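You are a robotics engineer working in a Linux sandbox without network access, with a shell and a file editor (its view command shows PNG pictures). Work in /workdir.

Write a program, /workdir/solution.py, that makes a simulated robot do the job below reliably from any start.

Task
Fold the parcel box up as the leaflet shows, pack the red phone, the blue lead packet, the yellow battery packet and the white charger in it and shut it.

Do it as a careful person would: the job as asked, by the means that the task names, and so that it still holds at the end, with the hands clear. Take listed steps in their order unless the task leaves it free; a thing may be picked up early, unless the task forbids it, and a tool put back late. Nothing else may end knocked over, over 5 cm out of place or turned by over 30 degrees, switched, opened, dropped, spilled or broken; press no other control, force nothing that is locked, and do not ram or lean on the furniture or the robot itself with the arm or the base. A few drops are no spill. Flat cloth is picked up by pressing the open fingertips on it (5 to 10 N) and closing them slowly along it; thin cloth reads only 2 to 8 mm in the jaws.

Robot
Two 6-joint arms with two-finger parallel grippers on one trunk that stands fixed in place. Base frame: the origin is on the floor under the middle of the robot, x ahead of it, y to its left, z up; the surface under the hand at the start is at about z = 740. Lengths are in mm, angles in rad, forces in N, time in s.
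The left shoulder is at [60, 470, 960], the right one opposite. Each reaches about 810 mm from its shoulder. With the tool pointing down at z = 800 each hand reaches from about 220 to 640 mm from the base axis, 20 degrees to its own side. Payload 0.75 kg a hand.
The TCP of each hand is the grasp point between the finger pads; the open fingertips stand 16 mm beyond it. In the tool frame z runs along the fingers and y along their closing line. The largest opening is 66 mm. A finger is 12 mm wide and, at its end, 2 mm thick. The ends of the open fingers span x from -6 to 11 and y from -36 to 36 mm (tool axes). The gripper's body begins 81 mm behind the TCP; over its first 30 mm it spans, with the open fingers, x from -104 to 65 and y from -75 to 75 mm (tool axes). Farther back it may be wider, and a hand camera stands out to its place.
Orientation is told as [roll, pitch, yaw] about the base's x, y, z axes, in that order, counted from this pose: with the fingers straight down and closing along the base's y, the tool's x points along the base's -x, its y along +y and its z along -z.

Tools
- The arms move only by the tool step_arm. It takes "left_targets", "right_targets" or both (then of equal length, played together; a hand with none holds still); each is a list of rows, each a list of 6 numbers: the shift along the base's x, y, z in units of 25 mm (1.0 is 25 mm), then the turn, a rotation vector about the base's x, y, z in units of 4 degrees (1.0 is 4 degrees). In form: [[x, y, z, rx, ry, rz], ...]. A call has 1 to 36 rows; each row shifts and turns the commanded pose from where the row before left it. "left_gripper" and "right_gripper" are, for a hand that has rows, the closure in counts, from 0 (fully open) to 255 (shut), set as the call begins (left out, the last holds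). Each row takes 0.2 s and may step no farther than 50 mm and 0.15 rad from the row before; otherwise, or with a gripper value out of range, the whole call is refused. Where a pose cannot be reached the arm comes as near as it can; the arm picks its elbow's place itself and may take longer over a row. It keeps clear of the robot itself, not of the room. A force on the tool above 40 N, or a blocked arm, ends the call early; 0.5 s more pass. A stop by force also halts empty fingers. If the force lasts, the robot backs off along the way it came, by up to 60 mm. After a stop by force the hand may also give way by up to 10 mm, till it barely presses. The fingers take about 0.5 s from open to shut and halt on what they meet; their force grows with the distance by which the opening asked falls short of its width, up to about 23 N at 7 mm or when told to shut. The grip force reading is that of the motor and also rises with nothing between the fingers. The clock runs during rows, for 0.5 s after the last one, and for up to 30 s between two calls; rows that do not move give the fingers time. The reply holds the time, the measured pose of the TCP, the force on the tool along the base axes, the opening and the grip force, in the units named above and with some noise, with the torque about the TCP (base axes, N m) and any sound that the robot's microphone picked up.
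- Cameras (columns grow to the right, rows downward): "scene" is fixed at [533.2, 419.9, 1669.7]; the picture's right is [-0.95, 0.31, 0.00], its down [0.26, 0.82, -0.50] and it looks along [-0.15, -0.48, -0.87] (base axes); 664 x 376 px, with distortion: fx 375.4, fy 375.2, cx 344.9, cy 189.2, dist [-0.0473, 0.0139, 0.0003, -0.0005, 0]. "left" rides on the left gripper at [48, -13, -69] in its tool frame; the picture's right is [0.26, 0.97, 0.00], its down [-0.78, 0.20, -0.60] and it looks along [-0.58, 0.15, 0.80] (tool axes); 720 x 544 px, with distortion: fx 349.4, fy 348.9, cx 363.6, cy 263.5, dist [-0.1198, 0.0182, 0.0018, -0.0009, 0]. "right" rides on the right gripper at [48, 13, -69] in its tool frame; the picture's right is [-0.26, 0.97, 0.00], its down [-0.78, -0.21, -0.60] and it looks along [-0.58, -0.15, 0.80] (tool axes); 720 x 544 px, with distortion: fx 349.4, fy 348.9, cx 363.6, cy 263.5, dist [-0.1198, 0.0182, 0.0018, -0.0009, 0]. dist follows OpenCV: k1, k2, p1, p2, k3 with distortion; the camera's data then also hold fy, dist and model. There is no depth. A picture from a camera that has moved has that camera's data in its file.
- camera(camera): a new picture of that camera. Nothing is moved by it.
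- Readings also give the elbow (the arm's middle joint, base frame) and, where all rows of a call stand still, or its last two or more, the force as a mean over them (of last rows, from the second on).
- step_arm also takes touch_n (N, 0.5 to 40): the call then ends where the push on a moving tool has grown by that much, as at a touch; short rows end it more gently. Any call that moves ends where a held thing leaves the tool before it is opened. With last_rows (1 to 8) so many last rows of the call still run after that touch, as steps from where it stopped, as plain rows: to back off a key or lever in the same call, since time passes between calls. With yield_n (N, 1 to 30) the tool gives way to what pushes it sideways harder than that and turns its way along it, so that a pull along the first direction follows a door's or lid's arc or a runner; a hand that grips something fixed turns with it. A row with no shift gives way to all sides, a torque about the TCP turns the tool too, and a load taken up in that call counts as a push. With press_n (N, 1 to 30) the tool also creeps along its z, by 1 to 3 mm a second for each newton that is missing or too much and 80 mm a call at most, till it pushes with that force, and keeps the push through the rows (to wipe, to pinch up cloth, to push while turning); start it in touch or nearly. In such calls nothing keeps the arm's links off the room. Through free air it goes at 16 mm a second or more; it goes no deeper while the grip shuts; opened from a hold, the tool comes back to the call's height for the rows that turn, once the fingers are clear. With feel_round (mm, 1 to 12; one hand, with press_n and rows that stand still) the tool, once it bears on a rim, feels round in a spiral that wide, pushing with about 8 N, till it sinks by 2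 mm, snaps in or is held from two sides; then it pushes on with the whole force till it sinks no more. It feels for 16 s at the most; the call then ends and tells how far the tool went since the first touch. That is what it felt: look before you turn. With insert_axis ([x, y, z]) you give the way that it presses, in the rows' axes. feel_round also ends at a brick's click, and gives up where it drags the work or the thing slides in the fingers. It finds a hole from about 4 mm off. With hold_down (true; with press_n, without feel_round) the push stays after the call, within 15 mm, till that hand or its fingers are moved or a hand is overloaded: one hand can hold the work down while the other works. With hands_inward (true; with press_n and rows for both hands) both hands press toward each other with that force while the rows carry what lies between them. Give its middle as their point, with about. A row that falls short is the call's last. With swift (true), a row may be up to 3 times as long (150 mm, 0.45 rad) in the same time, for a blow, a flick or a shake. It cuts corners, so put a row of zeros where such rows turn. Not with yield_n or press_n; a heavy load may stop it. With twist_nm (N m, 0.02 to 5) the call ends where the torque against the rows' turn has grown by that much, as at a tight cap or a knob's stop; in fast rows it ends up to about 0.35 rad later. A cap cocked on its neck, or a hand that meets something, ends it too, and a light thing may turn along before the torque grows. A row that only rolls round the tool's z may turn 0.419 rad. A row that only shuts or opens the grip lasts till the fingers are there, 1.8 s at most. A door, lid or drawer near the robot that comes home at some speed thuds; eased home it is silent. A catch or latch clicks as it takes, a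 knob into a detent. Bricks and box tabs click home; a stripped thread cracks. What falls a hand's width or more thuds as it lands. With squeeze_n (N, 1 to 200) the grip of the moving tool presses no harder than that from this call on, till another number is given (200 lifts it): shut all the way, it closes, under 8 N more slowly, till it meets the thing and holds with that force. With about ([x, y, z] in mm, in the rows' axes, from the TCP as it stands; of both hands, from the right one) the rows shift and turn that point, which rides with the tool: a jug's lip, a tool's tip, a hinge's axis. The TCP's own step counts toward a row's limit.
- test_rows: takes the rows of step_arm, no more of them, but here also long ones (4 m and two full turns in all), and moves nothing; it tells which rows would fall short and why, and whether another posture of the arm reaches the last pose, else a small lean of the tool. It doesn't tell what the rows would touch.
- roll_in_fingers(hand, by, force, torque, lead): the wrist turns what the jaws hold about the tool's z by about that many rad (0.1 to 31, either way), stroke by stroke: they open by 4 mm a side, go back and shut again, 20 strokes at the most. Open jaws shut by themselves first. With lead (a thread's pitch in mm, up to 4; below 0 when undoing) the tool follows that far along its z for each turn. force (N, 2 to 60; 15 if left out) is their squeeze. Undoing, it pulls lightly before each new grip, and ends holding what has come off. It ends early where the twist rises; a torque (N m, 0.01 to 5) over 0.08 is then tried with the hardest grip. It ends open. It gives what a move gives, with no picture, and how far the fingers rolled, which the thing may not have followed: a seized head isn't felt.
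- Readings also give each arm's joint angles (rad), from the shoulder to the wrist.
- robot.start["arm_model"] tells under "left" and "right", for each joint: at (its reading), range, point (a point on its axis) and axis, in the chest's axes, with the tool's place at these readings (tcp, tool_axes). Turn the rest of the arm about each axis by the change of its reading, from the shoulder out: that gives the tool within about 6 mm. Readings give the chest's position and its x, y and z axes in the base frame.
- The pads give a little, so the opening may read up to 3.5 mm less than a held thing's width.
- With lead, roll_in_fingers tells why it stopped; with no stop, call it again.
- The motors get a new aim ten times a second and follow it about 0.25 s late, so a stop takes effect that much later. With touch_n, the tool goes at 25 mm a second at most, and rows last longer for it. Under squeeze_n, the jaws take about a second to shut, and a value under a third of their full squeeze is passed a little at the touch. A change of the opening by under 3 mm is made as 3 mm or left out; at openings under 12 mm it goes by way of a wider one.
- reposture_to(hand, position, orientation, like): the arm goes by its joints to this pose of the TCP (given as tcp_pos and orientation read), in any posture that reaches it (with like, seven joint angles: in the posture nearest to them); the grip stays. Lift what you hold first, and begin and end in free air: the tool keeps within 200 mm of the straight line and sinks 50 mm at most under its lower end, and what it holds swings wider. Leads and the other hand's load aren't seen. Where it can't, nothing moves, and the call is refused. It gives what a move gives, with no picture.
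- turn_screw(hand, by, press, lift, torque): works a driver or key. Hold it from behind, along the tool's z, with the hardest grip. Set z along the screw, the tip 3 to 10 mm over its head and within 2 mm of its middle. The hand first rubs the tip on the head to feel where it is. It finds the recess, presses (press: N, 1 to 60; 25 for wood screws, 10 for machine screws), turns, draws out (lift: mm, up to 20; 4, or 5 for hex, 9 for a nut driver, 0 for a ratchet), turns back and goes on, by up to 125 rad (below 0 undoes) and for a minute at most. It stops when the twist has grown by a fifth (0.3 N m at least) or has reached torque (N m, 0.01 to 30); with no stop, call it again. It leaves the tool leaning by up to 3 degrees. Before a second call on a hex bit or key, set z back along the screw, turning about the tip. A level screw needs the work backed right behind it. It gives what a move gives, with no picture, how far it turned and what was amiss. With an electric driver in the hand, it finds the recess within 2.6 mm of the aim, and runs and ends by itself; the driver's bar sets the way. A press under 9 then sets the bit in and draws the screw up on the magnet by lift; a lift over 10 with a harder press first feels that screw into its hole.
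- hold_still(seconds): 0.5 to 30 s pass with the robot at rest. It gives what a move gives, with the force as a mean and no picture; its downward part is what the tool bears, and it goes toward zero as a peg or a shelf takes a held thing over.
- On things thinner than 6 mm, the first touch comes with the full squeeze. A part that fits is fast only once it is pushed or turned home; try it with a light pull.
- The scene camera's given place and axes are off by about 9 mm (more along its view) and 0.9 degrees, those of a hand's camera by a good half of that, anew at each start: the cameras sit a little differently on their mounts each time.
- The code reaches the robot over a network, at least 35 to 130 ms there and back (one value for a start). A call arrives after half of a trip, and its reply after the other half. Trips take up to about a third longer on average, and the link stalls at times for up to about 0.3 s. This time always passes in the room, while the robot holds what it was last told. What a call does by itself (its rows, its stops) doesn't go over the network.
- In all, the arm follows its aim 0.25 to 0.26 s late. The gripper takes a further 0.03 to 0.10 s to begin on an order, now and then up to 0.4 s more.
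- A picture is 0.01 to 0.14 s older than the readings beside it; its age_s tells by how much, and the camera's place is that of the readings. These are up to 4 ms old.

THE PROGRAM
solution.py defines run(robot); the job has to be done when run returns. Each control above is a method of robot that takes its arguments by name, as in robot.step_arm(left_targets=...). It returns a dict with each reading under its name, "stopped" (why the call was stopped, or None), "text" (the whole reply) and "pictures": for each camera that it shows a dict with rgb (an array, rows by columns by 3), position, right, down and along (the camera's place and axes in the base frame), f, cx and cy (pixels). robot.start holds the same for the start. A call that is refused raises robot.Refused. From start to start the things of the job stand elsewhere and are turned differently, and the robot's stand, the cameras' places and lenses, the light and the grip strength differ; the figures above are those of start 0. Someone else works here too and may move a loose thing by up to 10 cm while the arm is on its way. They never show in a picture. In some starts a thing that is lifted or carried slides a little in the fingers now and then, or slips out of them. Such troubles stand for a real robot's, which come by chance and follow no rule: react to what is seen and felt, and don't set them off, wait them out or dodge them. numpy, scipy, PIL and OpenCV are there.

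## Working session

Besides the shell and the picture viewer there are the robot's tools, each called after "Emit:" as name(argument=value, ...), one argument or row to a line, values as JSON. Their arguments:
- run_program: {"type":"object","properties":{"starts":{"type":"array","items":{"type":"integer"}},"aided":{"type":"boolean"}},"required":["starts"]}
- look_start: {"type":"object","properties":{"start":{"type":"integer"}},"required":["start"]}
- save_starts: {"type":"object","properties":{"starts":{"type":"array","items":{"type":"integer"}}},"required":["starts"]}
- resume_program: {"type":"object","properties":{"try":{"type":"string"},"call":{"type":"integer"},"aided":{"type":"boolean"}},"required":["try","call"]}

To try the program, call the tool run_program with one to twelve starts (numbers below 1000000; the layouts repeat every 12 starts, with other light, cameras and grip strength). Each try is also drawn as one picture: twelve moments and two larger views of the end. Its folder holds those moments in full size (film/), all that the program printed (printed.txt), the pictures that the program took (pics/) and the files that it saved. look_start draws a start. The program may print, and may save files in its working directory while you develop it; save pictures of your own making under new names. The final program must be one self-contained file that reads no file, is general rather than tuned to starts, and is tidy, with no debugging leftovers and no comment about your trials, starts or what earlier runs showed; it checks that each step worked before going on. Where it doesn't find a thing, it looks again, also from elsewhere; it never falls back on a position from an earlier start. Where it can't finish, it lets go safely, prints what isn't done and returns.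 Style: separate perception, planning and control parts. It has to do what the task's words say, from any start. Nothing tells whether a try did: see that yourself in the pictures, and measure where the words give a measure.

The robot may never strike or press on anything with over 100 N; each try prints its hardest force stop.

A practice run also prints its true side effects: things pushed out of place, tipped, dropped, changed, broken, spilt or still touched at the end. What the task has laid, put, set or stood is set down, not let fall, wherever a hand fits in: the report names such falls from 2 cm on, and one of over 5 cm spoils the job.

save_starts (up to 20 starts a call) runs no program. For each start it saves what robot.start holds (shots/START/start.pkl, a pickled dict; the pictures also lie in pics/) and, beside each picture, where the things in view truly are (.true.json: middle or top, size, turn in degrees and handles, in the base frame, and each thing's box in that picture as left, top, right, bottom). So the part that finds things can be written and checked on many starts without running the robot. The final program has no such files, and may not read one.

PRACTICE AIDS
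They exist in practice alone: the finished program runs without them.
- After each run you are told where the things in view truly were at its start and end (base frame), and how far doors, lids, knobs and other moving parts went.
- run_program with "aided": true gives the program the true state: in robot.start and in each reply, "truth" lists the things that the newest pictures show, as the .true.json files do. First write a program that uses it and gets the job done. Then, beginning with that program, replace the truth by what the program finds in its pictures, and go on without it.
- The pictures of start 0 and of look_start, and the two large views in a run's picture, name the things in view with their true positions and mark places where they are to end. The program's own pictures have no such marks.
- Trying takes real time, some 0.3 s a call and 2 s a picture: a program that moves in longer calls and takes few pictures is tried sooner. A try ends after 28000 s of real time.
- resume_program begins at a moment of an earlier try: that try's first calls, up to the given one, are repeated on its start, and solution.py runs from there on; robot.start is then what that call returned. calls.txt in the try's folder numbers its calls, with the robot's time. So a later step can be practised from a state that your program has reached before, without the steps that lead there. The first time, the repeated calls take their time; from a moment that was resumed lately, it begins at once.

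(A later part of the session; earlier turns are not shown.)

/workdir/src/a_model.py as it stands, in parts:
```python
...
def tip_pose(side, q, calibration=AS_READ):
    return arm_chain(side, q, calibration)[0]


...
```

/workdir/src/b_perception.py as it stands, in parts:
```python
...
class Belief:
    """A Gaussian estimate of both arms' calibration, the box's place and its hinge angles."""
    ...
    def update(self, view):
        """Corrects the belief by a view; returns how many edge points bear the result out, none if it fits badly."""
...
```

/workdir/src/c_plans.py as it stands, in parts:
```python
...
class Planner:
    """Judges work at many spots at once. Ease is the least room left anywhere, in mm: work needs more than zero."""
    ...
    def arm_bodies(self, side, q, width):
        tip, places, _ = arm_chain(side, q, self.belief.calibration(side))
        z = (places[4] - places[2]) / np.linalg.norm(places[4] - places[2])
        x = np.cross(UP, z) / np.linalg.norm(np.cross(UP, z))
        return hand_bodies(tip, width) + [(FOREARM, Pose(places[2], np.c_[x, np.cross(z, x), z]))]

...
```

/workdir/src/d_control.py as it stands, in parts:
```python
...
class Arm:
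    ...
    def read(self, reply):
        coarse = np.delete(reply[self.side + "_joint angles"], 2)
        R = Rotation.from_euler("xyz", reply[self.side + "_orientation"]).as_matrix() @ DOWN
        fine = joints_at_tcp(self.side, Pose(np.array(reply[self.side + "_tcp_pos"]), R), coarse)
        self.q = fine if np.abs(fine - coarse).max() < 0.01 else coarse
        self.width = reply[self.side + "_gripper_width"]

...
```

```bash
cd /workdir && sed -n '/== 7 /,$p' runs/053_start1/log.txt | cut -c1-150 | head -135
```

```text
== 7 crease the inner wall #165 t662
#166   r [ -1. 145.  84.] e[-0. -1. -1.] F[-8. -3. -3.] ff[0. 0. 0.] w66 g0
#167 look r ok d[-5.  3.  0.] rs=88 rbe=90 ls=91 lbe=87 lfe=89
#169 look r ok d[-5.  3.  0.] rs=88 rbe=90 rfe=90 ls=91 lbe=87 lfe=89
#170   r [ 0. 13. 15.] e[ 0. -0.  0.] F[2. 1. 2.] ff[0. 0. 0.] w12 g0
#171   r [ 0. 13.  7.] e[ 0. -0. -0.] F[-6. -1. 23.] ff[  0.   0. -22.] w12 g0
#171 hold ('right', 'base', 0, 20, -90, 33, 0, array([443., -27., 187.]))
#173 look l ok d[-6.  2.  0.] rs=88 rbe=90 rfe=90 ls=91 lbe=87 lfe=89
#174   l [   4. -168.    9.] e[ 1.  0. -1.] F[-2.  3.  3.] ff[0. 0. 0.] w66 g0
#175   l [   4. -169.    1.] e[ 1.  0. -0.] F[-6.  7. 21.] ff[  0.   0. -20.] w66 g1
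#176   l [   5. -166.    1.] e[ 1. -0. -0.] F[  5. -14.  26.] ff[ -0.   4. -22.] w60 g17
#177   l [   4. -164.   15.] e[ 1. -3. -0.] F[ 2. -8. 27.] ff[ -0.   4. -22.] w56 g16
#178   l [   4. -167.    8.] e[ 1. -3.  0.] F[-3.  6.  2.] ff[ 0.  0. -4.] w56 g7
#179   l [   3. -169.   46.] e[-0. -0. -0.] F[ 2. -2. -5.] ff[0. 0. 0.] w66 g0
#180 look l ok d[-6.  3.  0.] iw=6 rs=88 rbe=90 rfe=90 ls=91 lbe=87 lfe=89
#181   l [   3. -170.    9.] e[-0. -1.  0.] F[-1.  1.  4.] ff[0. 0. 0.] w66 g0
#182   l [   4. -170.    1.] e[ 1. -2.  0.] F[-5.  4. 21.] ff[  0.   0. -20.] w66 g0
#183   l [   4. -167.    1.] e[ 1. -1. -0.] F[  4. -12.  24.] ff[ -0.   4. -22.] w58 g15
#184   l [   4. -163.   15.] e[ 1. -3. -0.] F[ 11. -21.  27.] ff[ -0.   4. -22.] w56 g14
#185   l [   4. -167.    8.] e[ 1. -3.  0.] F[-5.  7.  2.] ff[ 0.  0. -4.] w56 g4
#186   l [   4. -168.   46.] e[ 0.  1. -0.] F[ 1. -2. -4.] ff[0. 0. 0.] w66 g0
#187 look l ok d[-5.  3.  0.] iw=9 rs=88 rbe=90 rfe=90 ls=91 lbe=87 lfe=89
#188   l [   4. -169.   10.] e[ 1. -1.  1.] F[-2.  3.  3.] ff[0. 0. 0.] w66 g0
#189   l [   4. -170.    1.] e[ 1. -2.  0.] F[ 1. -1. 20.] ff[  0.   0. -20.] w66 g1
#190   l [   5. -167.    1.] e[ 2. -1. -0.] F[  7. -13.  25.] ff[ -0.   4. -22.] w57 g16
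#191   l [   4. -164.   14.] e[ 1. -3. -0.] F[ 12. -23.  27.] ff[ -0.   4. -22.] w54 g14
#192   l [   4. -168.    8.] e[ 1. -3.  0.] F[-4.  6.  3.] ff[ 0.  0. -4.] w54 g4
#193   l [   3. -168.   46.] e[-0.  1. -0.] F[ 0.  1. -5.] ff[0. 0. 0.] w66 g0
#194 look l ok d[-5.  3.  0.] iw=13 rs=88 rbe=90 rfe=90 ls=91 lbe=87 lfe=89
#196 look l ok d[-5.  3.  0.] iw=13 rs=88 rbe=90 rfe=90 ls=91 lbe=87 lfe=89
#197   l [   4. -171.   14.] e[1. 0. 0.] F[-2.  2.  2.] ff[0. 0. 0.] w66 g0
#198   l [  -1. -120.   37.] e[-4. -5.  0.] F[  7. -15.   4.] ff[0. 0. 0.] w66 g0
#199   l [   1. -138.   37.] e[-2. -3. -1.] F[-8.  9. -3.] ff[0. 0. 0.] w22 g0
#200   l [   1. -101.    6.] e[-2. -3.  0.] F[ 3. -6. 21.] ff[  0.   0. -16.] w22 g0
#201   l [   3. -127.  101.] e[ 0. -1. -1.] F[ 1. -2. -5.] ff[0. 0. 0.] w22 g0
#202 look l ok d[-5.  2.  1.] wt=12(10?) iw=91 rs=88 rbe=90 rfe=90 ls=91 lbe=87 lfe=89
== 8 raise the front wall #202 t798
#202 hold ('right', 'base', 0, 20, -90, 33, 0, array([443., -29., 187.]))
#204 look l ok d[-5.  3.  1.] wt=12 iw=91 rs=88 rbe=90 rfe=90 ls=91 lbe=87 lfe=89
#205   l [   2. -139.   40.] e[-1.  1.  1.] F[-2.  2.  2.] ff[0. 0. 0.] w66 g0
#206   l [   6. -144.   36.] e[ 3. -1. -4.] F[-7. 11. -6.] ff[0. 0. 0.] w2 g26
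#207   l [  6. -88.  91.] e[ 3.  0. -7.] F[  6. -14.  -4.] ff[-0.  3.  0.] w2 g26
#208   l [   6. -120.   79.] e[ 3.  1. -5.] F[-9. 14. -5.] ff[0. 0. 0.] w2 g26
#209   l [  4. -96. 135.] e[ 1.  0. -1.] F[-7. 12. -1.] ff[0. 0. 0.] w66 g0
#210 look l ok d[-5.  2.  1.] fw=44(46?) wt=10 iw=31(110) rs=88 rbe=90 rfe=90 ls=91 lbe=87 lfe=89
   FIXED inner wall
#212 look l ok d[-5.  2.  1.] fw=44 wt=10 iw=31 rs=88 rbe=90 rfe=90 ls=91 lbe=87 lfe=89
== 9 lock the front wall #212 t836
#213   r [-1. 60. 82.] e[-1. -1. -1.] F[-8. -4. -4.] ff[0. 0. 0.] w12 g0
#214 look r ok d[-5.  3.  1.] fw=44 wt=10 iw=31 rs=88 rbe=90 rfe=90 ls=91 lbe=87 lfe=89
#216 look r ok d[-5.  3.  1.] fw=44 wt=10 iw=31 rs=88 rbe=90 rfe=90 ls=91 lbe=87 lfe=89
#217   r [ 2. 71. 14.] e[ 2.  2. -1.] F[5. 3. 2.] ff[0. 0. 0.] w12 g0
#218   r [-1. 70.  6.] e[-1.  1. -1.] F[-4. -1. 28.] ff[  0.   0. -22.] w12 g0
#218 hold ('right', 'base', 0, 76, -90, 33, 0, array([443., -28., 187.]))
#220 look l ok d[-5.  4.  1.] fw=44 wt=10 iw=31 rs=88 rbe=90 ls=90 lbe=87 lfe=89
#221   l [  -4. -179.   68.] e[-1. -0.  0.] F[-1.  3.  3.] ff[0. 0. 0.] w66 g0
#222   l [ -4. -76.  45.] e[-1.  1.  2.] F[  7. -10.   4.] ff[0. 0. 0.] w66 g0
#223   l [ -2. -65.  45.] e[ 1.  2. -2.] F[  7. -14.   2.] ff[-0.  5. -3.] w55 g1
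#224 ! stopped in row 3 (left hand): the held thing left the tool; the commanded pose is now the  []
#225   l [ -3. -61.  43.] e[ 1.  0. -2.] F[  2. -10.   6.] ff[-0.  5. -3.] w45 g3
#226 ! stopped in row 3 (left hand): the held thing left the tool; the commanded pose is now the  []
#227   l [ -4. -63.  33.] e[-1.  0. -3.] F[  3. -14.   5.] ff[-0.  5. -3.] w41 g4
#228 ! stopped in row 2 (left hand): the held thing left the tool; the commanded pose is now the  []
#229   l [ -4. -65.  27.] e[-1.  1. -2.] F[  3. -12.   6.] ff[-0.  5. -3.] w36 g4
#230   l [ -4. -69.  22.] e[-1.  0. -3.] F[  5. -14.   6.] ff[-0.  5. -3.] w28 g4
#231   l [ -3. -75.  20.] e[-0. -1. -2.] F[  6. -18.   7.] ff[-0.  5. -3.] w20 g13
#232   l [ -3. -78.  24.] e[-0. -0.  2.] F[  4. -11.  12.] ff[-0.  2.  0.] w12 g24
#233   l [ -3. -79.  24.] e[ 0. -2.  0.] F[  6. -10.  18.] ff[ 0.  0. -8.] w11 g21
#234   r [  3. 119.  77.] e[ 3. -0. -5.] F[-7. -3. -4.] ff[0. 0. 0.] w12 g0
#234 TROUBLE the right hand finds no free way
#235   l [ -3. -78. 109.] e[ 0. -1. -4.] F[ 1. -2. -5.] ff[0. 0. 0.] w66 g0
#236 look l ok d[-10.  48.   0.] fw=49(88) wt=11(57) iw=41(122) rbe=90 rfe=90 ls=90 lbe=87 lfe=89
   FIXED front wall
   FIXED wall top
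   FIXED inner wall
#237 look r ok d[-4.  2.  0.] fw=49 wt=11 iw=41 rbe=90 rfe=90 ls=90 lbe=87 lfe=89
#240 look r ok d[-4.  2.  0.] fw=49 iw=41 rs=88 rbe=90 rfe=90 ls=90 lbe=87 lfe=89
#241   r [ 2. 70. 14.] e[ 2.  1. -1.] F[6. 4. 3.] ff[0. 0. 0.] w12 g0
#242   r [-0. 68.  7.] e[-0. -1. -0.] F[-6. -2. 25.] ff[  0.   0. -22.] w12 g0
#242 hold ('right', 'base', 0, 76, -90, 33, 0, array([448., -36., 186.]))
#244 look l ok d[-4.  3.  0.] fw=49 wt=11 iw=41 rs=88 rbe=90 ls=90 lbe=87 lfe=89
#245   l [  -2. -163.   75.] e[ 1.  1. -1.] F[-2.  2.  4.] ff[0. 0. 0.] w66 g0
#246   l [ -4. -75.  47.] e[-1.  2.  4.] F[ 3. -5.  4.] ff[0. 0. 0.] w66 g0
#247   l [  1. -62.  48.] e[4. 5. 1.] F[  7. -10.   2.] ff[-0.  5. -3.] w55 g0
#248   l [  1. -60.  46.] e[4. 1. 1.] F[  5. -13.   7.] ff[-0.  5. -3.] w46 g3
#249 ! stopped in row 4 (left hand): the held thing left the tool; the commanded pose is now the  []
#250   l [ -1. -62.  35.] e[ 2.  1. -0.] F[-0. -6.  8.] ff[-0.  5. -3.] w41 g4
#251   l [ -0. -64.  28.] e[ 3.  2. -1.] F[  9. -15.   7.] ff[-0.  5. -3.] w36 g4
#252   l [ -1. -67.  25.] e[ 2.  3. -0.] F[ 10. -18.   9.] ff[-0.  5. -3.] w28 g4
#253   l [ -1. -71.  23.] e[2. 3. 1.] F[  9. -17.   7.] ff[-0.  5. -3.] w20 g9
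#254   l [ -1. -75.  22.] e[2. 3. 1.] F[-1. -2.  7.] ff[-0.  2.  0.] w9 g20
#255   l [ -1. -76.  22.] e[ 2.  0. -2.] F[ 6. -7. 11.] ff[ 0.  0. -8.] w8 g17
#256   r [  1. 119.  78.] e[ 2.  0. -4.] F[-8. -4. -4.] ff[0. 0. 0.] w12 g0
#259 look r ok d[-5.  4.  1.] fw=90 wt=60(57) iw=120 rs=89 rbe=90 rfe=90 ls=90 lbe=87 lfe=90
#260   r [ 84. -72. 150.] e[-4.  2. 80.] F[ 5. 10.  0.] ff[0. 0. 0.] w0 g21
#261   r [ 84. -73. 150.] e[-4.  1. 90.] F[3. 9. 0.] ff[  0.   0. -20.] w0 g20
#262   l [ -2. -78.  22.] e[ 1. -1. -2.] F[ 3. -2. 13.] ff[ 0.  0. -8.] w8 g18
#263   l [ -2. -78.  22.] e[ 1. -1. -2.] F[ 4. -3. 13.] ff[ 0.  0. -8.] w8 g18
#264   r [ 84. -74. 150.] e[-4.  1. 92.] F[3. 6. 0.] ff[  0.   0. -26.] w0 g20
#265   l [ -0. -83.  10.] e[  3.  -4. -14.] F[-1.  3.  3.] ff[0. 0. 0.] w28 g2
#266   r [ 84. -74. 150.] e[-4.  0. 64.] F[ 4. 10. -1.] ff[0. 0. 0.] w0 g20
#269   l [  0. -84.   9.] e[   3.   -6. -108.] F[  7. -10.   2.] ff[0. 0. 0.] w29 g2
#270 look l ok d[ -3. -12.  -0.] fw=88(70) wt=45(84) iw=110(96) rs=89 rbe=90 rfe=90 ls=90 lbe=87 lfe=90
   FIXED front wall
   FIXED wall top
   FIXED inner wall
== 10 raise the back wall #270 t1040
#271 look l BAD d[ -3. -12.  -0.] fw=88 wt=45 iw=110 rs=89 rbe=90 rfe=90 ls=90 lbe=87 lfe=90
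#274 look l BAD d[ -3. -11.  -0.] fw=88 wt=45 iw=110 rs=89 rbe=90 rfe=90 ls=90 lbe=87 lfe=90
#277 look l BAD d[ -3. -11.  -0.] fw=88 wt=46 iw=110 rs=89 rbe=90 rfe=90 ls=90 lbe=87 lfe=90
#279 look l ok d[-41.  10.   0.] fw=88 wt=46 iw=111 rs=89 rbe=90 rfe=90 ls=90 lbe=87 lfe=90
#281 look l ok d[36. 24.  0.] fw=54(87) wt=33(44) iw=64(110) rs=88 rbe=90 rfe=89 ls=90 lbe=87 lfe=89
   FIXED front wall
   FIXED wall top
   FIXED inner wall
#283 look l ok d[-5.  2.  0.] fw=53 wt=33 iw=64 rs=88 rbe=90 rfe=89 ls=90 lbe=87 lfe=89
#285 look l ok d[-5.  4.  0.] fw=52 wt=33 iw=63 rs=88 rbe=90 rfe=89 ls=90 lbe=87 lfe=89
#286   l [  3. -76.   3.] e[  3. -85.  -9.] F[-6.  2. 24.] ff[0. 0. 0.] w64 g0
#287   l [  2. -74.   2.] e[  2. -83.  -1.] F[-7.  4. 30.] ff[  0.   0. -22.] w64 g0
#287 hold ('left', 'base', 0, 8, 90, 33, 180, array([461., -29., 176.]))
#289 look r ok d[-5.  3.  0.] fw=52 wt=33 iw=63 rs=88 rbe=90 rfe=89 ls=90 lbe=87 lfe=89
#290   r [ 94. -57. 115.] e[  97. -371.  105.] F[-1. -2.  3.] ff[0. 0. 0.] w66 g0
#291   r [109. -47.  87.] e[ 112. -361.   85.] F[-1. -4.  3.] ff[  0.   0. -20.] w66 g0
#292   r [107. -59.  86.] e[ 110. -369.   84.] F[1. 3. 2.] ff[ -0.  -4. -22.] w38 g0
#293 ! stopped in row 5 (right hand): the force on the tool passed its limit at 40 N (the reading []
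#293 TROUBLE the right arm was stopped (stopped in row 5 (right hand): the force on the tool passed its limit at 40 N (the readings are from after the
#294   l [ -2. -88.  86.] e[ 2.  1. -7.] F[ 2. -2. -5.] ff[0. 0. 0.] w66 g0
#295   r [121. -17. 190.] e[-1. -1. 10.] F[ -5. -13.   1.] ff[0. 0. 0.] w66 g0
#296 look l ok d[-4.  2.  1.] fw=52 wt=33 iw=63 rs=88 rbe=90 rfe=89 ls=90 lbe=87 lfe=88
#297 look l ok d[-4.  2.  1.] fw=52 wt=33 iw=63 rs=88 rbe=90 rfe=89 ls=90 lbe=87 lfe=88
#300 look l ok d[-4.  3.  1.] fw=52 wt=33 iw=63 rs=88 rbe=90 rfe=89 ls=90 lbe=87 lfe=88
#302 look l ok d[-4.  3.  0.] fw=52 wt=33 iw=63 bw=-0(3) rs=88 rbe=90 rfe=89 ls=90 lbe=87 lfe=88
#305 look r ok d[-4.  3.  1.] wt=33 iw=63 rs=88 rbe=90 rfe=89 ls=90 lbe=87
#307 look r ok d[-4.  3.  1.] fw=52 wt=33 iw=63 rs=88 rbe=90 rfe=89 ls=90 lbe=87 lfe=88
#308   r [-5. -6. 13.] e[ 0. -0. -0.] F[-1. -1.  3.] ff[0. 0. 0.] w66 g0
```

```bash
cd /workdir && sed -n '/== 3 /,$p' runs/053_start7/log.txt | cut -c1-150
```

```text
== 3 turn in the right back ear #113 t403
#114   l [  17. -108.   82.] e[-1.  0. -0.] F[-2. 10. -4.] ff[0. 0. 0.] w66 g0
#115 look l ok d[7. 6. 1.] rs=88 rfe=-20 ls=90 lbe=-34 lfe=-34
#117 look l ok d[7. 6. 1.] rs=88 rfe=-20 ls=90 lbe=-34 lfe=-34
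#118   l [  -0. -102.   13.] e[-0. -1. -2.] F[ 3. -8.  4.] ff[0. 0. 0.] w66 g0
#119   l [  -2. -100.    7.] e[-2.  1.  0.] F[-3. 11. 21.] ff[  0.   0. -22.] w66 g0
#119 hold ('left', 'front wall', 0, -108, 90, 30, 0, array([ 394., -155.,  195.]))
#122 look r ok d[8. 7. 1.] rs=88 rbe=-20 rfe=-20 ls=90 lfe=-34
#123   r [ 99. 115.  15.] e[2. 0. 0.] F[ 3. -0.  4.] ff[0. 0. 0.] w66 g0
#124   r [28. 68. 13.] e[-1.  0. -1.] F[1. 1. 2.] ff[0. 0. 0.] w66 g0
#125   r [ 30. 144.  14.] e[ 2. -1. -0.] F[ 3. -1. -2.] ff[0. 0. 0.] w66 g0
#126   r [104.  51.  13.] e[-0.  1. -1.] F[5. 3. 4.] ff[0. 0. 0.] w66 g0
#127   r [93. 41. 13.] e[ 1. -1. -1.] F[5. 2. 2.] ff[0. 0. 0.] w20 g1
#128   r [74. 34. 97.] e[ 1. -1. -2.] F[ 2.  0. -4.] ff[0. 0. 0.] w66 g0
#129 look r ok d[7. 5. 0.] rs=89 rbe=91 rfe=-20 ls=90 lfe=-34
== 4 turn in the left back ear #129 t475
#129 hold ('left', 'front wall', 0, -108, 90, 30, 0, array([ 393., -155.,  194.]))
#131 look r ok d[7. 6. 0.] rs=89 rfe=-20 ls=90 lbe=-34 lfe=-34
#132   r [-104.  107.   14.] e[-0.  1.  0.] F[-1.  0.  2.] ff[0. 0. 0.] w66 g0
#133   r [-28.  69.  13.] e[-0.  1. -1.] F[7. 3. 3.] ff[0. 0. 0.] w66 g0
#134   r [-27. 145.  13.] e[ 1. -1. -1.] F[ 5. -0. -1.] ff[0. 0. 0.] w66 g0
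#135   r [-105.   51.   14.] e[-1.  1. -1.] F[8. 3. 3.] ff[0. 0. 0.] w66 g0
#136   r [-94.  44.  14.] e[-1.  2.  0.] F[-8.  0. -5.] ff[0. 0. 0.] w20 g1
#137   r [-73.  33.  98.] e[-0. -2. -1.] F[ 2. -0. -4.] ff[0. 0. 0.] w66 g0
#138 look r ok d[7. 7. 0.] rs=89 rbe=91 rfe=-20 ls=90 lbe=88(89?) lfe=-34
#140 look r ok d[7. 6. 0.] rs=89 rbe=91 rfe=-20 ls=90 lbe=88 lfe=-34
== 5 turn in the right front ear #140 t526
#141   l [  -0. -144.   84.] e[ 0.  0. -0.] F[-3.  9. -4.] ff[0. 0. 0.] w66 g0
#143 look r ok d[7. 6. 0.] rs=89 rbe=91 ls=90 lbe=88 lfe=-34
#145 look r ok d[7. 7. 0.] rs=89 rbe=91 rfe=-20 ls=90 lbe=88 lfe=-34
#146   r [64. -0. 10.] e[ 1. -0. -1.] F[-1. -1.  3.] ff[0. 0. 0.] w66 g0
#147   r [67.  0.  2.] e[ 3.  0. -0.] F[ 8.  5. 24.] ff[  0.   0. -18.] w65 g0
#147 hold ('right', 'base', 60, 0, 0, 0, 0, array([ 392., -153.,  194.]))
#148   r [62.  3.  1.] e[-1.  3. -1.] F[ 2.  4. 21.] ff[  0.   0. -18.] w65 g0
#149   r [61.  1. 91.] e[-2.  1. -1.] F[ 2.  2. -4.] ff[0. 0. 0.] w66 g0
#150 look r ok d[4. 8. 1.] rs=88 rbe=90 rfe=-20 ls=89 lbe=87 lfe=-34
#150 drag (('right', 'base', 60, 0, 0, 0, 0, 66.0, 18), array([ 392., -154.,  194.]), array([425.,   0., 180.]), array([429.,  -4., 181.]))
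#152 look r ok d[5. 8. 1.] rs=88 rbe=90 ls=89 lbe=87
#153   r [ -1. 101.  14.] e[-1. -0. -1.] F[-2. -2.  4.] ff[0. 0. 0.] w66 g0
#154   r [ -0. 101.   7.] e[-0.  0.  1.] F[-1. -1. 25.] ff[  0.   0. -22.] w66 g0
#154 hold ('right', 'back wall', 0, 108, -90, 30, 0, array([430.,  -4., 181.]))
#156 look l ok d[5. 8. 1.] rs=88 rbe=90 rfe=-20 ls=89 lbe=87
#157   l [  97. -116.   13.] e[ 1. -1. -2.] F[ 1. -0.  4.] ff[0. 0. 0.] w66 g0
#158   l [ 27. -69.  13.] e[-1. -1. -1.] F[ 5. -6.  3.] ff[0. 0. 0.] w66 g0
#159   l [  28. -146.   14.] e[-0. -0. -0.] F[-6.  4. -6.] ff[0. 0. 0.] w66 g0
#160   l [104. -51.  13.] e[-1. -1. -2.] F[ 3. -7.  3.] ff[0. 0. 0.] w66 g0
#161   l [ 94. -42.  12.] e[ 1.  0. -2.] F[ 4. -4.  4.] ff[0. 0. 0.] w20 g2
#162   l [ 72. -34. 100.] e[-1.  1.  1.] F[ 0. -0. -6.] ff[0. 0. 0.] w66 g0
#163 look l ok d[6. 7. 1.] rs=89 rbe=90 rfe=91(89?) ls=89 lbe=87
#165 look l ok d[6. 8. 1.] rs=89 rbe=90 rfe=91(89?) ls=89 lbe=87
#167 look l ok d[6. 8. 1.] rs=89 rbe=90 rfe=91(89?) ls=89 lbe=87
#169 look l ok d[6. 7. 1.] rs=89 rbe=90 rfe=91 ls=89 lbe=87
== 6 turn in the left front ear #169 t634
#169 hold ('right', 'back wall', 0, 108, -90, 30, 0, array([432.,  -4., 181.]))
#171 look l ok d[5. 8. 1.] rs=89 rbe=90 ls=89 lbe=87 lfe=-34
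#172   l [-103. -108.   14.] e[ 0. -1. -1.] F[-2.  1.  2.] ff[0. 0. 0.] w66 g0
#173   l [-28. -68.  13.] e[-0. -0. -1.] F[ 7. -5.  3.] ff[0. 0. 0.] w66 g0
#174   l [ -28. -146.   14.] e[ 0.  0. -0.] F[-8.  5. -4.] ff[0. 0. 0.] w66 g0
#175   l [-105.  -50.   13.] e[-0. -0. -1.] F[12. -8.  3.] ff[0. 0. 0.] w66 g0
#176   l [-93. -42.  15.] e[-1. -0.  0.] F[-10.   5.   0.] ff[0. 0. 0.] w21 g0
#177   l [-74. -34. 101.] e[-2.  0.  1.] F[-2.  1. -4.] ff[0. 0. 0.] w66 g0
#178 look l ok d[5. 6. 1.] rs=89 rbe=90 ls=90 lbe=87 lfe=90(89?)
#180 look l ok d[5. 7. 1.] rs=89 rbe=90 rfe=91 ls=90 lbe=87 lfe=90(84)
== 7 crease the inner wall #180 t686
#181   r [  1. 145.  84.] e[ 0. -1. -0.] F[-7. -4. -4.] ff[0. 0. 0.] w66 g0
#182 look r ok d[5. 7. 1.] rs=89 rbe=90 rfe=91 ls=90 lbe=87
#184 look r ok d[5. 7. 1.] rs=89 rbe=90 rfe=91 ls=90 lbe=87 lfe=90(86)
#185   r [ 1. 14. 13.] e[ 1.  1. -2.] F[4. 5. 3.] ff[0. 0. 0.] w12 g0
#186   r [-0. 13.  7.] e[-0. -1.  0.] F[-2. -2. 22.] ff[  0.   0. -22.] w12 g0
#186 hold ('right', 'base', 0, 20, -90, 33, 0, array([431.,  -4., 181.]))
#188 look l ok d[5. 7. 1.] rs=89 rbe=90 rfe=91 ls=90 lbe=87 lfe=90(86)
#189   l [   4. -169.    9.] e[ 0. -0. -0.] F[-1.  0.  3.] ff[0. 0. 0.] w66 g0
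#190   l [   4. -170.    2.] e[ 1. -1.  0.] F[-1.  1. 21.] ff[  0.   0. -20.] w66 g0
#191   l [   5. -167.    2.] e[ 2. -1.  0.] F[  9. -13.  25.] ff[ -0.   4. -22.] w60 g17
#192   l [   4. -165.   15.] e[ 1. -4.  0.] F[  6. -11.  29.] ff[ -0.   4. -22.] w55 g17
#193   l [   4. -169.    9.] e[ 1. -4.  1.] F[-4.  3.  2.] ff[ 0.  0. -4.] w55 g5
#194   l [   2. -168.   47.] e[-1.  0.  0.] F[-1.  0. -4.] ff[0. 0. 0.] w66 g0
#195 look l ok d[5. 8. 1.] iw=7 rs=89 rbe=90 rfe=91 ls=90 lbe=87 lfe=90(86)
#196   l [   4. -170.   10.] e[ 1. -1.  0.] F[-1.  0.  3.] ff[0. 0. 0.] w66 g0
#197   l [   4. -171.    1.] e[ 1. -2.  0.] F[ 2. -1. 20.] ff[  0.   0. -20.] w66 g0
#198   l [   5. -167.    2.] e[ 2. -1.  0.] F[  7. -12.  26.] ff[ -0.   4. -22.] w58 g17
#199   l [   4. -165.   15.] e[ 1. -4.  0.] F[ 4. -9. 28.] ff[ -0.   4. -22.] w55 g18
#200   l [   4. -168.    9.] e[ 1. -4.  1.] F[-3.  2.  2.] ff[ 0.  0. -4.] w54 g5
#201   l [   3. -168.   47.] e[-0.  1.  0.] F[-1.  1. -5.] ff[0. 0. 0.] w66 g0
#202 look l ok d[5. 7. 1.] iw=11 rs=89 rbe=90 rfe=91 ls=90 lbe=87 lfe=90(86)
#204 look l ok d[5. 7. 1.] iw=11 rs=89 rbe=90 rfe=91 ls=90 lbe=87 lfe=90(86)
#205   l [   4. -172.   12.] e[ 1. -1. -1.] F[ 0. -0.  3.] ff[0. 0. 0.] w66 g0
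#206   l [  -2. -121.   37.] e[-5. -6.  1.] F[  5. -11.   3.] ff[0. 0. 0.] w66 g0
#207   l [   1. -138.   38.] e[-2. -3. -0.] F[-8.  5. -3.] ff[0. 0. 0.] w22 g1
#208   l [   2. -100.    6.] e[-1. -2.  0.] F[-6.  2. 22.] ff[  0.   0. -16.] w22 g0
#209   l [   2. -127.  102.] e[-1. -1.  0.] F[ 0. -1. -4.] ff[0. 0. 0.] w22 g0
#210 look l ok d[5. 7. 1.] wt=12(10?) iw=91(88) rs=89 rbe=90 rfe=91 ls=90 lbe=87 lfe=90
== 8 raise the front wall #210 t793
#210 hold ('right', 'base', 0, 20, -90, 33, 0, array([432.,  -6., 180.]))
#212 look l ok d[5. 8. 1.] wt=12 iw=91 rs=89 rbe=90 rfe=91 ls=90 lbe=87 lfe=90
#213   l [   5. -140.   39.] e[1. 0. 0.] F[-0. -0.  3.] ff[0. 0. 0.] w66 g0
#214   l [   5. -144.   36.] e[ 2. -1. -3.] F[-6.  9.  0.] ff[0. 0. 0.] w2 g29
#215   l [  5. -87.  95.] e[ 2.  2. -2.] F[ 7. -9.  1.] ff[-0.  3.  0.] w2 g29
#216   l [   5. -119.   84.] e[ 2.  1. -0.] F[-7.  8. -3.] ff[0. 0. 0.] w2 g29
#217   l [  4. -96. 136.] e[0. 0. 0.] F[-9.  9. -2.] ff[0. 0. 0.] w66 g0
#218 look l ok d[5. 6. 1.] fw=45(46?) wt=10 iw=29(110) rs=89 rbe=90 rfe=91 ls=90 lbe=87 lfe=90
   FIXED inner wall
#220 look l BAD d[5. 6. 1.] fw=45(46?) wt=10 iw=29 rs=89 rbe=90 rfe=91 ls=90 lbe=87 lfe=90
#222 look l ok d[5. 7. 1.] fw=45 wt=10 iw=29 rs=89 rbe=90 rfe=91 ls=90 lbe=87 lfe=90
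== 9 lock the front wall #222 t836
#223   r [-1. 59. 82.] e[-1. -1. -1.] F[-7. -6. -4.] ff[0. 0. 0.] w12 g0
#224 look r ok d[3. 7. 1.] fw=45 wt=10 iw=29 rs=89 rbe=90 rfe=91 ls=90 lbe=87 lfe=90
#226 look r ok d[3. 7. 1.] fw=45 rs=89 rbe=90 rfe=91 ls=90 lbe=87 lfe=90
#227   r [ 2. 71. 13.] e[ 2.  1. -2.] F[7. 4. 3.] ff[0. 0. 0.] w12 g0
#228   r [ 0. 70.  7.] e[0. 1. 0.] F[-2. -1. 27.] ff[  0.   0. -22.] w12 g0
#228 hold ('right', 'base', 0, 76, -90, 33, 0, array([431.,  -5., 180.]))
#230 look l ok d[3. 8. 1.] fw=45 wt=10 iw=29 rs=89 rbe=90 ls=90 lbe=87 lfe=90
#231   l [  -3. -179.   68.] e[ 0. -0.  0.] F[-1.  1.  4.] ff[0. 0. 0.] w66 g0
#232   l [ -5. -76.  46.] e[-2.  1.  4.] F[ 4. -4.  4.] ff[0. 0. 0.] w66 g0
#233   l [ -0. -63.  47.] e[3. 4. 0.] F[ 6. -8.  4.] ff[-0.  5. -3.] w56 g3
#234   l [ -2. -66.  45.] e[ 2. -4. -1.] F[  8. -17.   9.] ff[-0.  5. -3.] w51 g26
#235   l [ -2. -62.  38.] e[1. 2. 3.] F[-1. -5.  9.] ff[-0.  5. -3.] w42 g4
#236 ! stopped in row 2 (left hand): the held thing left the tool; the commanded pose is now the  []
#237   l [ -4. -65.  31.] e[-1.  1.  2.] F[  6. -13.  10.] ff[-0.  5. -3.] w34 g4
#238 ! stopped in row 2 (left hand): the held thing left the tool; the commanded pose is now the  []
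#239   l [ -4. -68.  26.] e[-1.  2.  1.] F[  4. -10.   7.] ff[-0.  5. -3.] w27 g3
#240   l [ -4. -71.  24.] e[-1.  3.  2.] F[  6. -10.   8.] ff[-0.  5. -3.] w19 g6
#241   l [ -4. -75.  23.] e[-1.  3.  2.] F[ 5. -8.  6.] ff[-0.  2.  0.] w12 g18
#242   l [ -4. -76.  22.] e[-1.  0. -1.] F[ 4. -4. 12.] ff[ 0.  0. -8.] w8 g29
#243   r [  1. 121.  80.] e[ 1.  1. -3.] F[-7. -6. -4.] ff[0. 0. 0.] w12 g0
#245 look r ok d[ 3. 10.  1.] fw=90 wt=59 iw=120 rs=90 rfe=90 ls=91 lbe=87 lfe=90
#246   r [ 87. -79.  65.] e[-1.  1. -4.] F[ 3. 11.  1.] ff[0. 0. 0.] w0 g23
#247   r [ 87. -79.  59.] e[-1.  1.  0.] F[ 4. 13. 22.] ff[  0.   0. -20.] w0 g23
#248   l [ -2. -78.  21.] e[ 1. -1. -2.] F[ 8. -6. 12.] ff[ 0.  0. -8.] w8 g16
#249 !  ['heard: click, click']
#249   l [ -2. -78.  19.] e[ 1. -1. -4.] F[ 8. -7. 11.] ff[ 0.  0. -8.] w9 g8
#250   r [ 86. -79.  57.] e[-2.  2. -1.] F[ 0. -0. 27.] ff[  0.   0. -26.] w0 g22
#251   l [ -2. -80.  21.] e[ 1. -1. -2.] F[-9. 10. -3.] ff[0. 0. 0.] w30 g0
#252   r [ 86. -80.  87.] e[-2. -0.  1.] F[ 0.  2. -4.] ff[0. 0. 0.] w0 g23
#254   l [ -2. -80. 113.] e[ 1. -1. -3.] F[-0.  0. -4.] ff[0. 0. 0.] w30 g0
#255 look l ok d[5. 8. 0.] fw=90 wt=86 iw=93(96) rs=90 rfe=90 ls=91(93) lbe=87 lfe=90
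== 10 raise the back wall #255 t949
#256 look l ok d[5. 7. 0.] fw=90 wt=86 iw=93(96) rs=90 rfe=90 ls=91(94) lbe=87 lfe=90
#258 look l ok d[5. 8. 0.] fw=90 wt=86 iw=93(96) rs=90 rbe=90 rfe=90(92) ls=91(93) lbe=87(84) lfe=90
#259   l [ 0.  7. 10.] e[ 0. -2. -2.] F[ 6. -7.  4.] ff[0. 0. 0.] w66 g0
#260   l [-1.  8.  3.] e[-1. -1. -0.] F[-6.  6. 23.] ff[  0.   0. -22.] w66 g0
#260 hold ('left', 'base', 0, 8, 90, 33, 180, array([435.,  -5., 179.]))
#262 look r ok d[6. 8. 0.] fw=90 wt=86 iw=93(96) rs=90 rbe=90 rfe=90(92) ls=91(93) lbe=87(84) lfe=90
#263   r [ -2. 313.   9.] e[ 1. -1. -1.] F[-1. -1.  3.] ff[0. 0. 0.] w66 g0
#264   r [ -2. 313.   1.] e[ 1. -1.  0.] F[ 1.  1. 24.] ff[  0.   0. -20.] w66 g0
#265   r [ -2. 309.   2.] e[ 1. -1.  0.] F[11. 10. 26.] ff[ -0.  -4. -22.] w57 g17
#266   r [ -2. 310.  15.] e[ 1.  7. -2.] F[ 9. 16. 26.] ff[ -0.  -4. -22.] w44 g15
#267   r [ -2. 314.   8.] e[ 1.  6. -1.] F[-4.  0.  1.] ff[ 0.  0. -4.] w44 g5
#268   r [ -3. 313.  46.] e[ 0. -0. -0.] F[ 1.  1. -5.] ff[0. 0. 0.] w66 g0
#269 look r ok d[6. 8. 0.] fw=90 wt=86 iw=93(96) flap=16(14?) rs=90 rbe=90 rfe=90(92) ls=91(93) lbe=87(84) lfe=90
#271 look r ok d[5. 8. 0.] fw=90 wt=86 iw=93(96) rs=90 rbe=90 rfe=90(92) ls=91 lbe=87 lfe=90
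#273 look r ok d[5. 8. 0.] fw=90 wt=86 iw=93(96) flap=16(14?) rs=90 rbe=90 rfe=90 ls=91 lbe=87 lfe=90
#275 look r ok d[5. 8. 0.] fw=90 wt=86 iw=93(96) rs=90 rbe=90 rfe=90 ls=91 lbe=87 lfe=90
#277 look r ok d[6. 8. 0.] fw=90 wt=86 iw=93(96) flap=16 rs=90 rbe=90 rfe=90 ls=91 lbe=87 lfe=90
#278   r [ -2. 325.  27.] e[ 1. -1.  0.] F[6. 0. 3.] ff[0. 0. 0.] w66 g0
#280   r [ -4.  52. 246.] e[-1.  1. -0.] F[ 9. 10. -4.] ff[0. 0. 0.] w66 g0
#281   r [ -5.  66. 241.] e[-2.  1.  1.] F[-10.  -8.   3.] ff[0. 0. 0.] w34 g0
#282   r [ -5. -48. 204.] e[-2. -1.  3.] F[ 8. 10. -3.] ff[0. 0. 0.] w34 g1
#283   r [ -2. 191. 279.] e[ 1. -1. -0.] F[ 1.  2. -6.] ff[0. 0. 0.] w34 g0
#284 look r BAD d[6. 8. 0.] fw=90 wt=86 iw=93(96) bw=41(42?) flap=17(19?) rs=90 rbe=90 ls=91 lbe=88 lfe=90
#286 look r ok d[5. 9. 0.] fw=90 wt=86(83) iw=93(96) bw=41(39) flap=17 rs=90 rbe=90 rfe=90(92) ls=91 lbe=88 lfe=90
== end #286 t1085
#287   l [  1. -37.  79.] e[ 1.  1. -0.] F[-8.  6. -4.] ff[0. 0. 0.] w66 g0
```

```bash
cd /workdir && ls runs/053_start1 runs/053_start1/film; sed -n '255,270p' runs/053_start1/calls.txt | cut -c1-260; python - <<'E'
exec(open('/workdir/dev/lib.py').read())
import sys,types
m=sys.modules['prog']=types.ModuleType('prog'); m.__dict__.update(globals())
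for s in (1,7):
    L=pickle.load(open(f'runs/053_start{s}/looks.pkl','rb'))
    for l in L:
        if s==1 and l['n'] in (259,270,271,274) or s==7 and l['n'] in (245,): print(s,l['n'],l['side'],{k:np.round(v,2).tolist() for k,v in l['joints'].items()})
E
```

```text
runs/053_start1:
calls.txt
film
film.png
log.txt
looks.pkl
pics
printed.txt
solution.py
task0.z
task1.z
task10.z
task11.z
task2.z
task3.z
task4.z
task5.z
task6.z
task7.z
task8.z
task9.z

runs/053_start1/film:
00_0s.png
01_36s.png
02_76s.png
03_104s.png
04_138s.png
05_178s.png
06_235s.png
07_298s.png
08_371s.png
09_461s.png
10_602s.png
11_744s.png
255 571.6 s step_arm
256 575.0 s step_arm
257 584.3 s step_arm
258 587.3 s step_arm
259 587.4 s camera
260 588.4 s step_arm
261 589.6 s step_arm
262 590.4 s step_arm
263 591.8 s step_arm
264 592.6 s step_arm
265 593.9 s step_arm
266 594.7 s step_arm
267 596.7 s step_arm
268 597.5 s step_arm
269 598.4 s step_arm
270 598.4 s camera
1 259 right {'left': [0.86, 1.04, 0.81, -0.03, 1.26, 0.97], 'right': [1.2, 0.67, 1.13, -0.49, 1.11, 2.78]}
1 270 left {'left': [0.86, 1.07, 0.81, -0.04, 1.26, 0.97], 'right': [1.2, 0.68, 1.12, -0.5, 1.11, 2.78]}
1 271 left {'left': [0.86, 1.07, 0.81, -0.04, 1.26, 0.97], 'right': [1.2, 0.68, 1.12, -0.5, 1.11, 2.78]}
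1 274 left {'left': [0.86, 1.07, 0.81, -0.04, 1.26, 0.98], 'right': [1.2, 0.68, 1.12, -0.5, 1.11, 2.78]}
7 245 right {'left': [0.81, 0.9, 1.09, 0.07, 1.14, 0.82], 'right': [1.25, 0.99, 0.78, -0.52, 1.29, -0.13]}
```

```bash
cd /workdir && cat > w/st1.py <<'E'
exec(open('/workdir/dev/lib.py').read())
import sys,types
m=sys.modules['prog']=types.ModuleType('prog'); m.__dict__.update(globals())
b=Belief(); pl=Planner(b)
for s in (1,7):
    L=pickle.load(open(f'runs/053_start{s}/looks.pkl','rb'))
    for l in L:
        if s==1 and 244<=l['n']<=297 or s==7 and l['n'] in (245,):
            B={h:pl.arm_bodies(h,l['joints'][h],l['widths'][h]) for h in SIDES}
            G=np.array([[gap([a],[c]) for c in B['right']] for a in B['left']]); i,j=np.unravel_index(G.argmin(),G.shape)
            print(s,l['n'],l['side'],[tip_pose(h,l['joints'][h]).p.round() for h in SIDES],'gap %.0f'%G.min(),i,j)
ims=[cv2.imread(f'runs/053_start1/pics/{n}.png') for n in ('259_right','270_left')]
f=cv2.imread('runs/053_start1/film/10_602s.png'); print(f.shape)
f=cv2.resize(f,(int(f.shape[1]*544/f.shape[0]),544))
cv2.imwrite('w/a.png',cv2.resize(np.hstack([ims[0][::-1,::-1],ims[1][::-1,::-1],f]),None,fx=.7,fy=.7,interpolation=cv2.INTER_AREA))
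E
ls runs/053_start1/pics | tail -40 | head -12; python w/st1.py
```

```text
320_left.json
320_left.png
322_left.json
322_left.png
324_left.json
324_left.png
326_left.json
326_left.png
328_left.json
328_left.png
332_right.json
332_right.png
1 244 left [array([436., 120., 860.]), array([ 449., -100.,  741.])] gap 116 4 5
1 259 right [array([445.,  30., 761.]), array([357.,  35., 900.])] gap -3 8 4
1 270 left [array([443.,  36., 748.]), array([358.,  38., 901.])] gap 3 8 4
1 271 left [array([443.,  36., 748.]), array([358.,  38., 901.])] gap 3 8 4
1 274 left [array([443.,  36., 747.]), array([358.,  39., 901.])] gap 2 8 4
1 277 left [array([443.,  36., 747.]), array([358.,  39., 901.])] gap 2 8 4
1 279 left [array([477.,  44., 757.]), array([358.,  39., 900.])] gap 16 8 4
1 281 left [array([477.,  44., 752.]), array([358.,  39., 900.])] gap 19 8 4
1 283 left [array([477.,  45., 753.]), array([358.,  39., 900.])] gap 19 8 4
1 285 left [array([464.,  43., 743.]), array([358.,  39., 900.])] gap 12 8 4
1 289 right [array([468.,  33., 742.]), array([362.,  41., 893.])] gap 3 8 3
1 296 left [array([477.,  40., 832.]), array([351.,  -7., 939.])] gap 24 6 2
1 297 left [array([477.,  40., 832.]), array([351.,  -7., 939.])] gap 24 6 2
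7 245 right [array([432.,  63., 765.]), array([347.,  67., 829.])] gap 18 8 4
(400, 640, 3)[ WARN:0@0.353] global loadsave.cpp:275 findDecoder imread_('runs/053_start1/pics/259_right.png'): can't open/read file: check file path/integrity
[ WARN:0@0.353] global loadsave.cpp:275 findDecoder imread_('runs/053_start1/pics/270_left.png'): can't open/read file: check file path/integrity
Traceback (most recent call last):
  File "/workdir/w/st1.py", line 15, in <module>
    cv2.imwrite('w/a.png',cv2.resize(np.hstack([ims[0][::-1,::-1],ims[1][::-1,::-1],f]),None,fx=.7,fy=.7,interpolation=cv2.INTER_AREA))
                                                ~~~~~~^^^^^^^^^^^
TypeError: 'NoneType' object is not subscriptable
```

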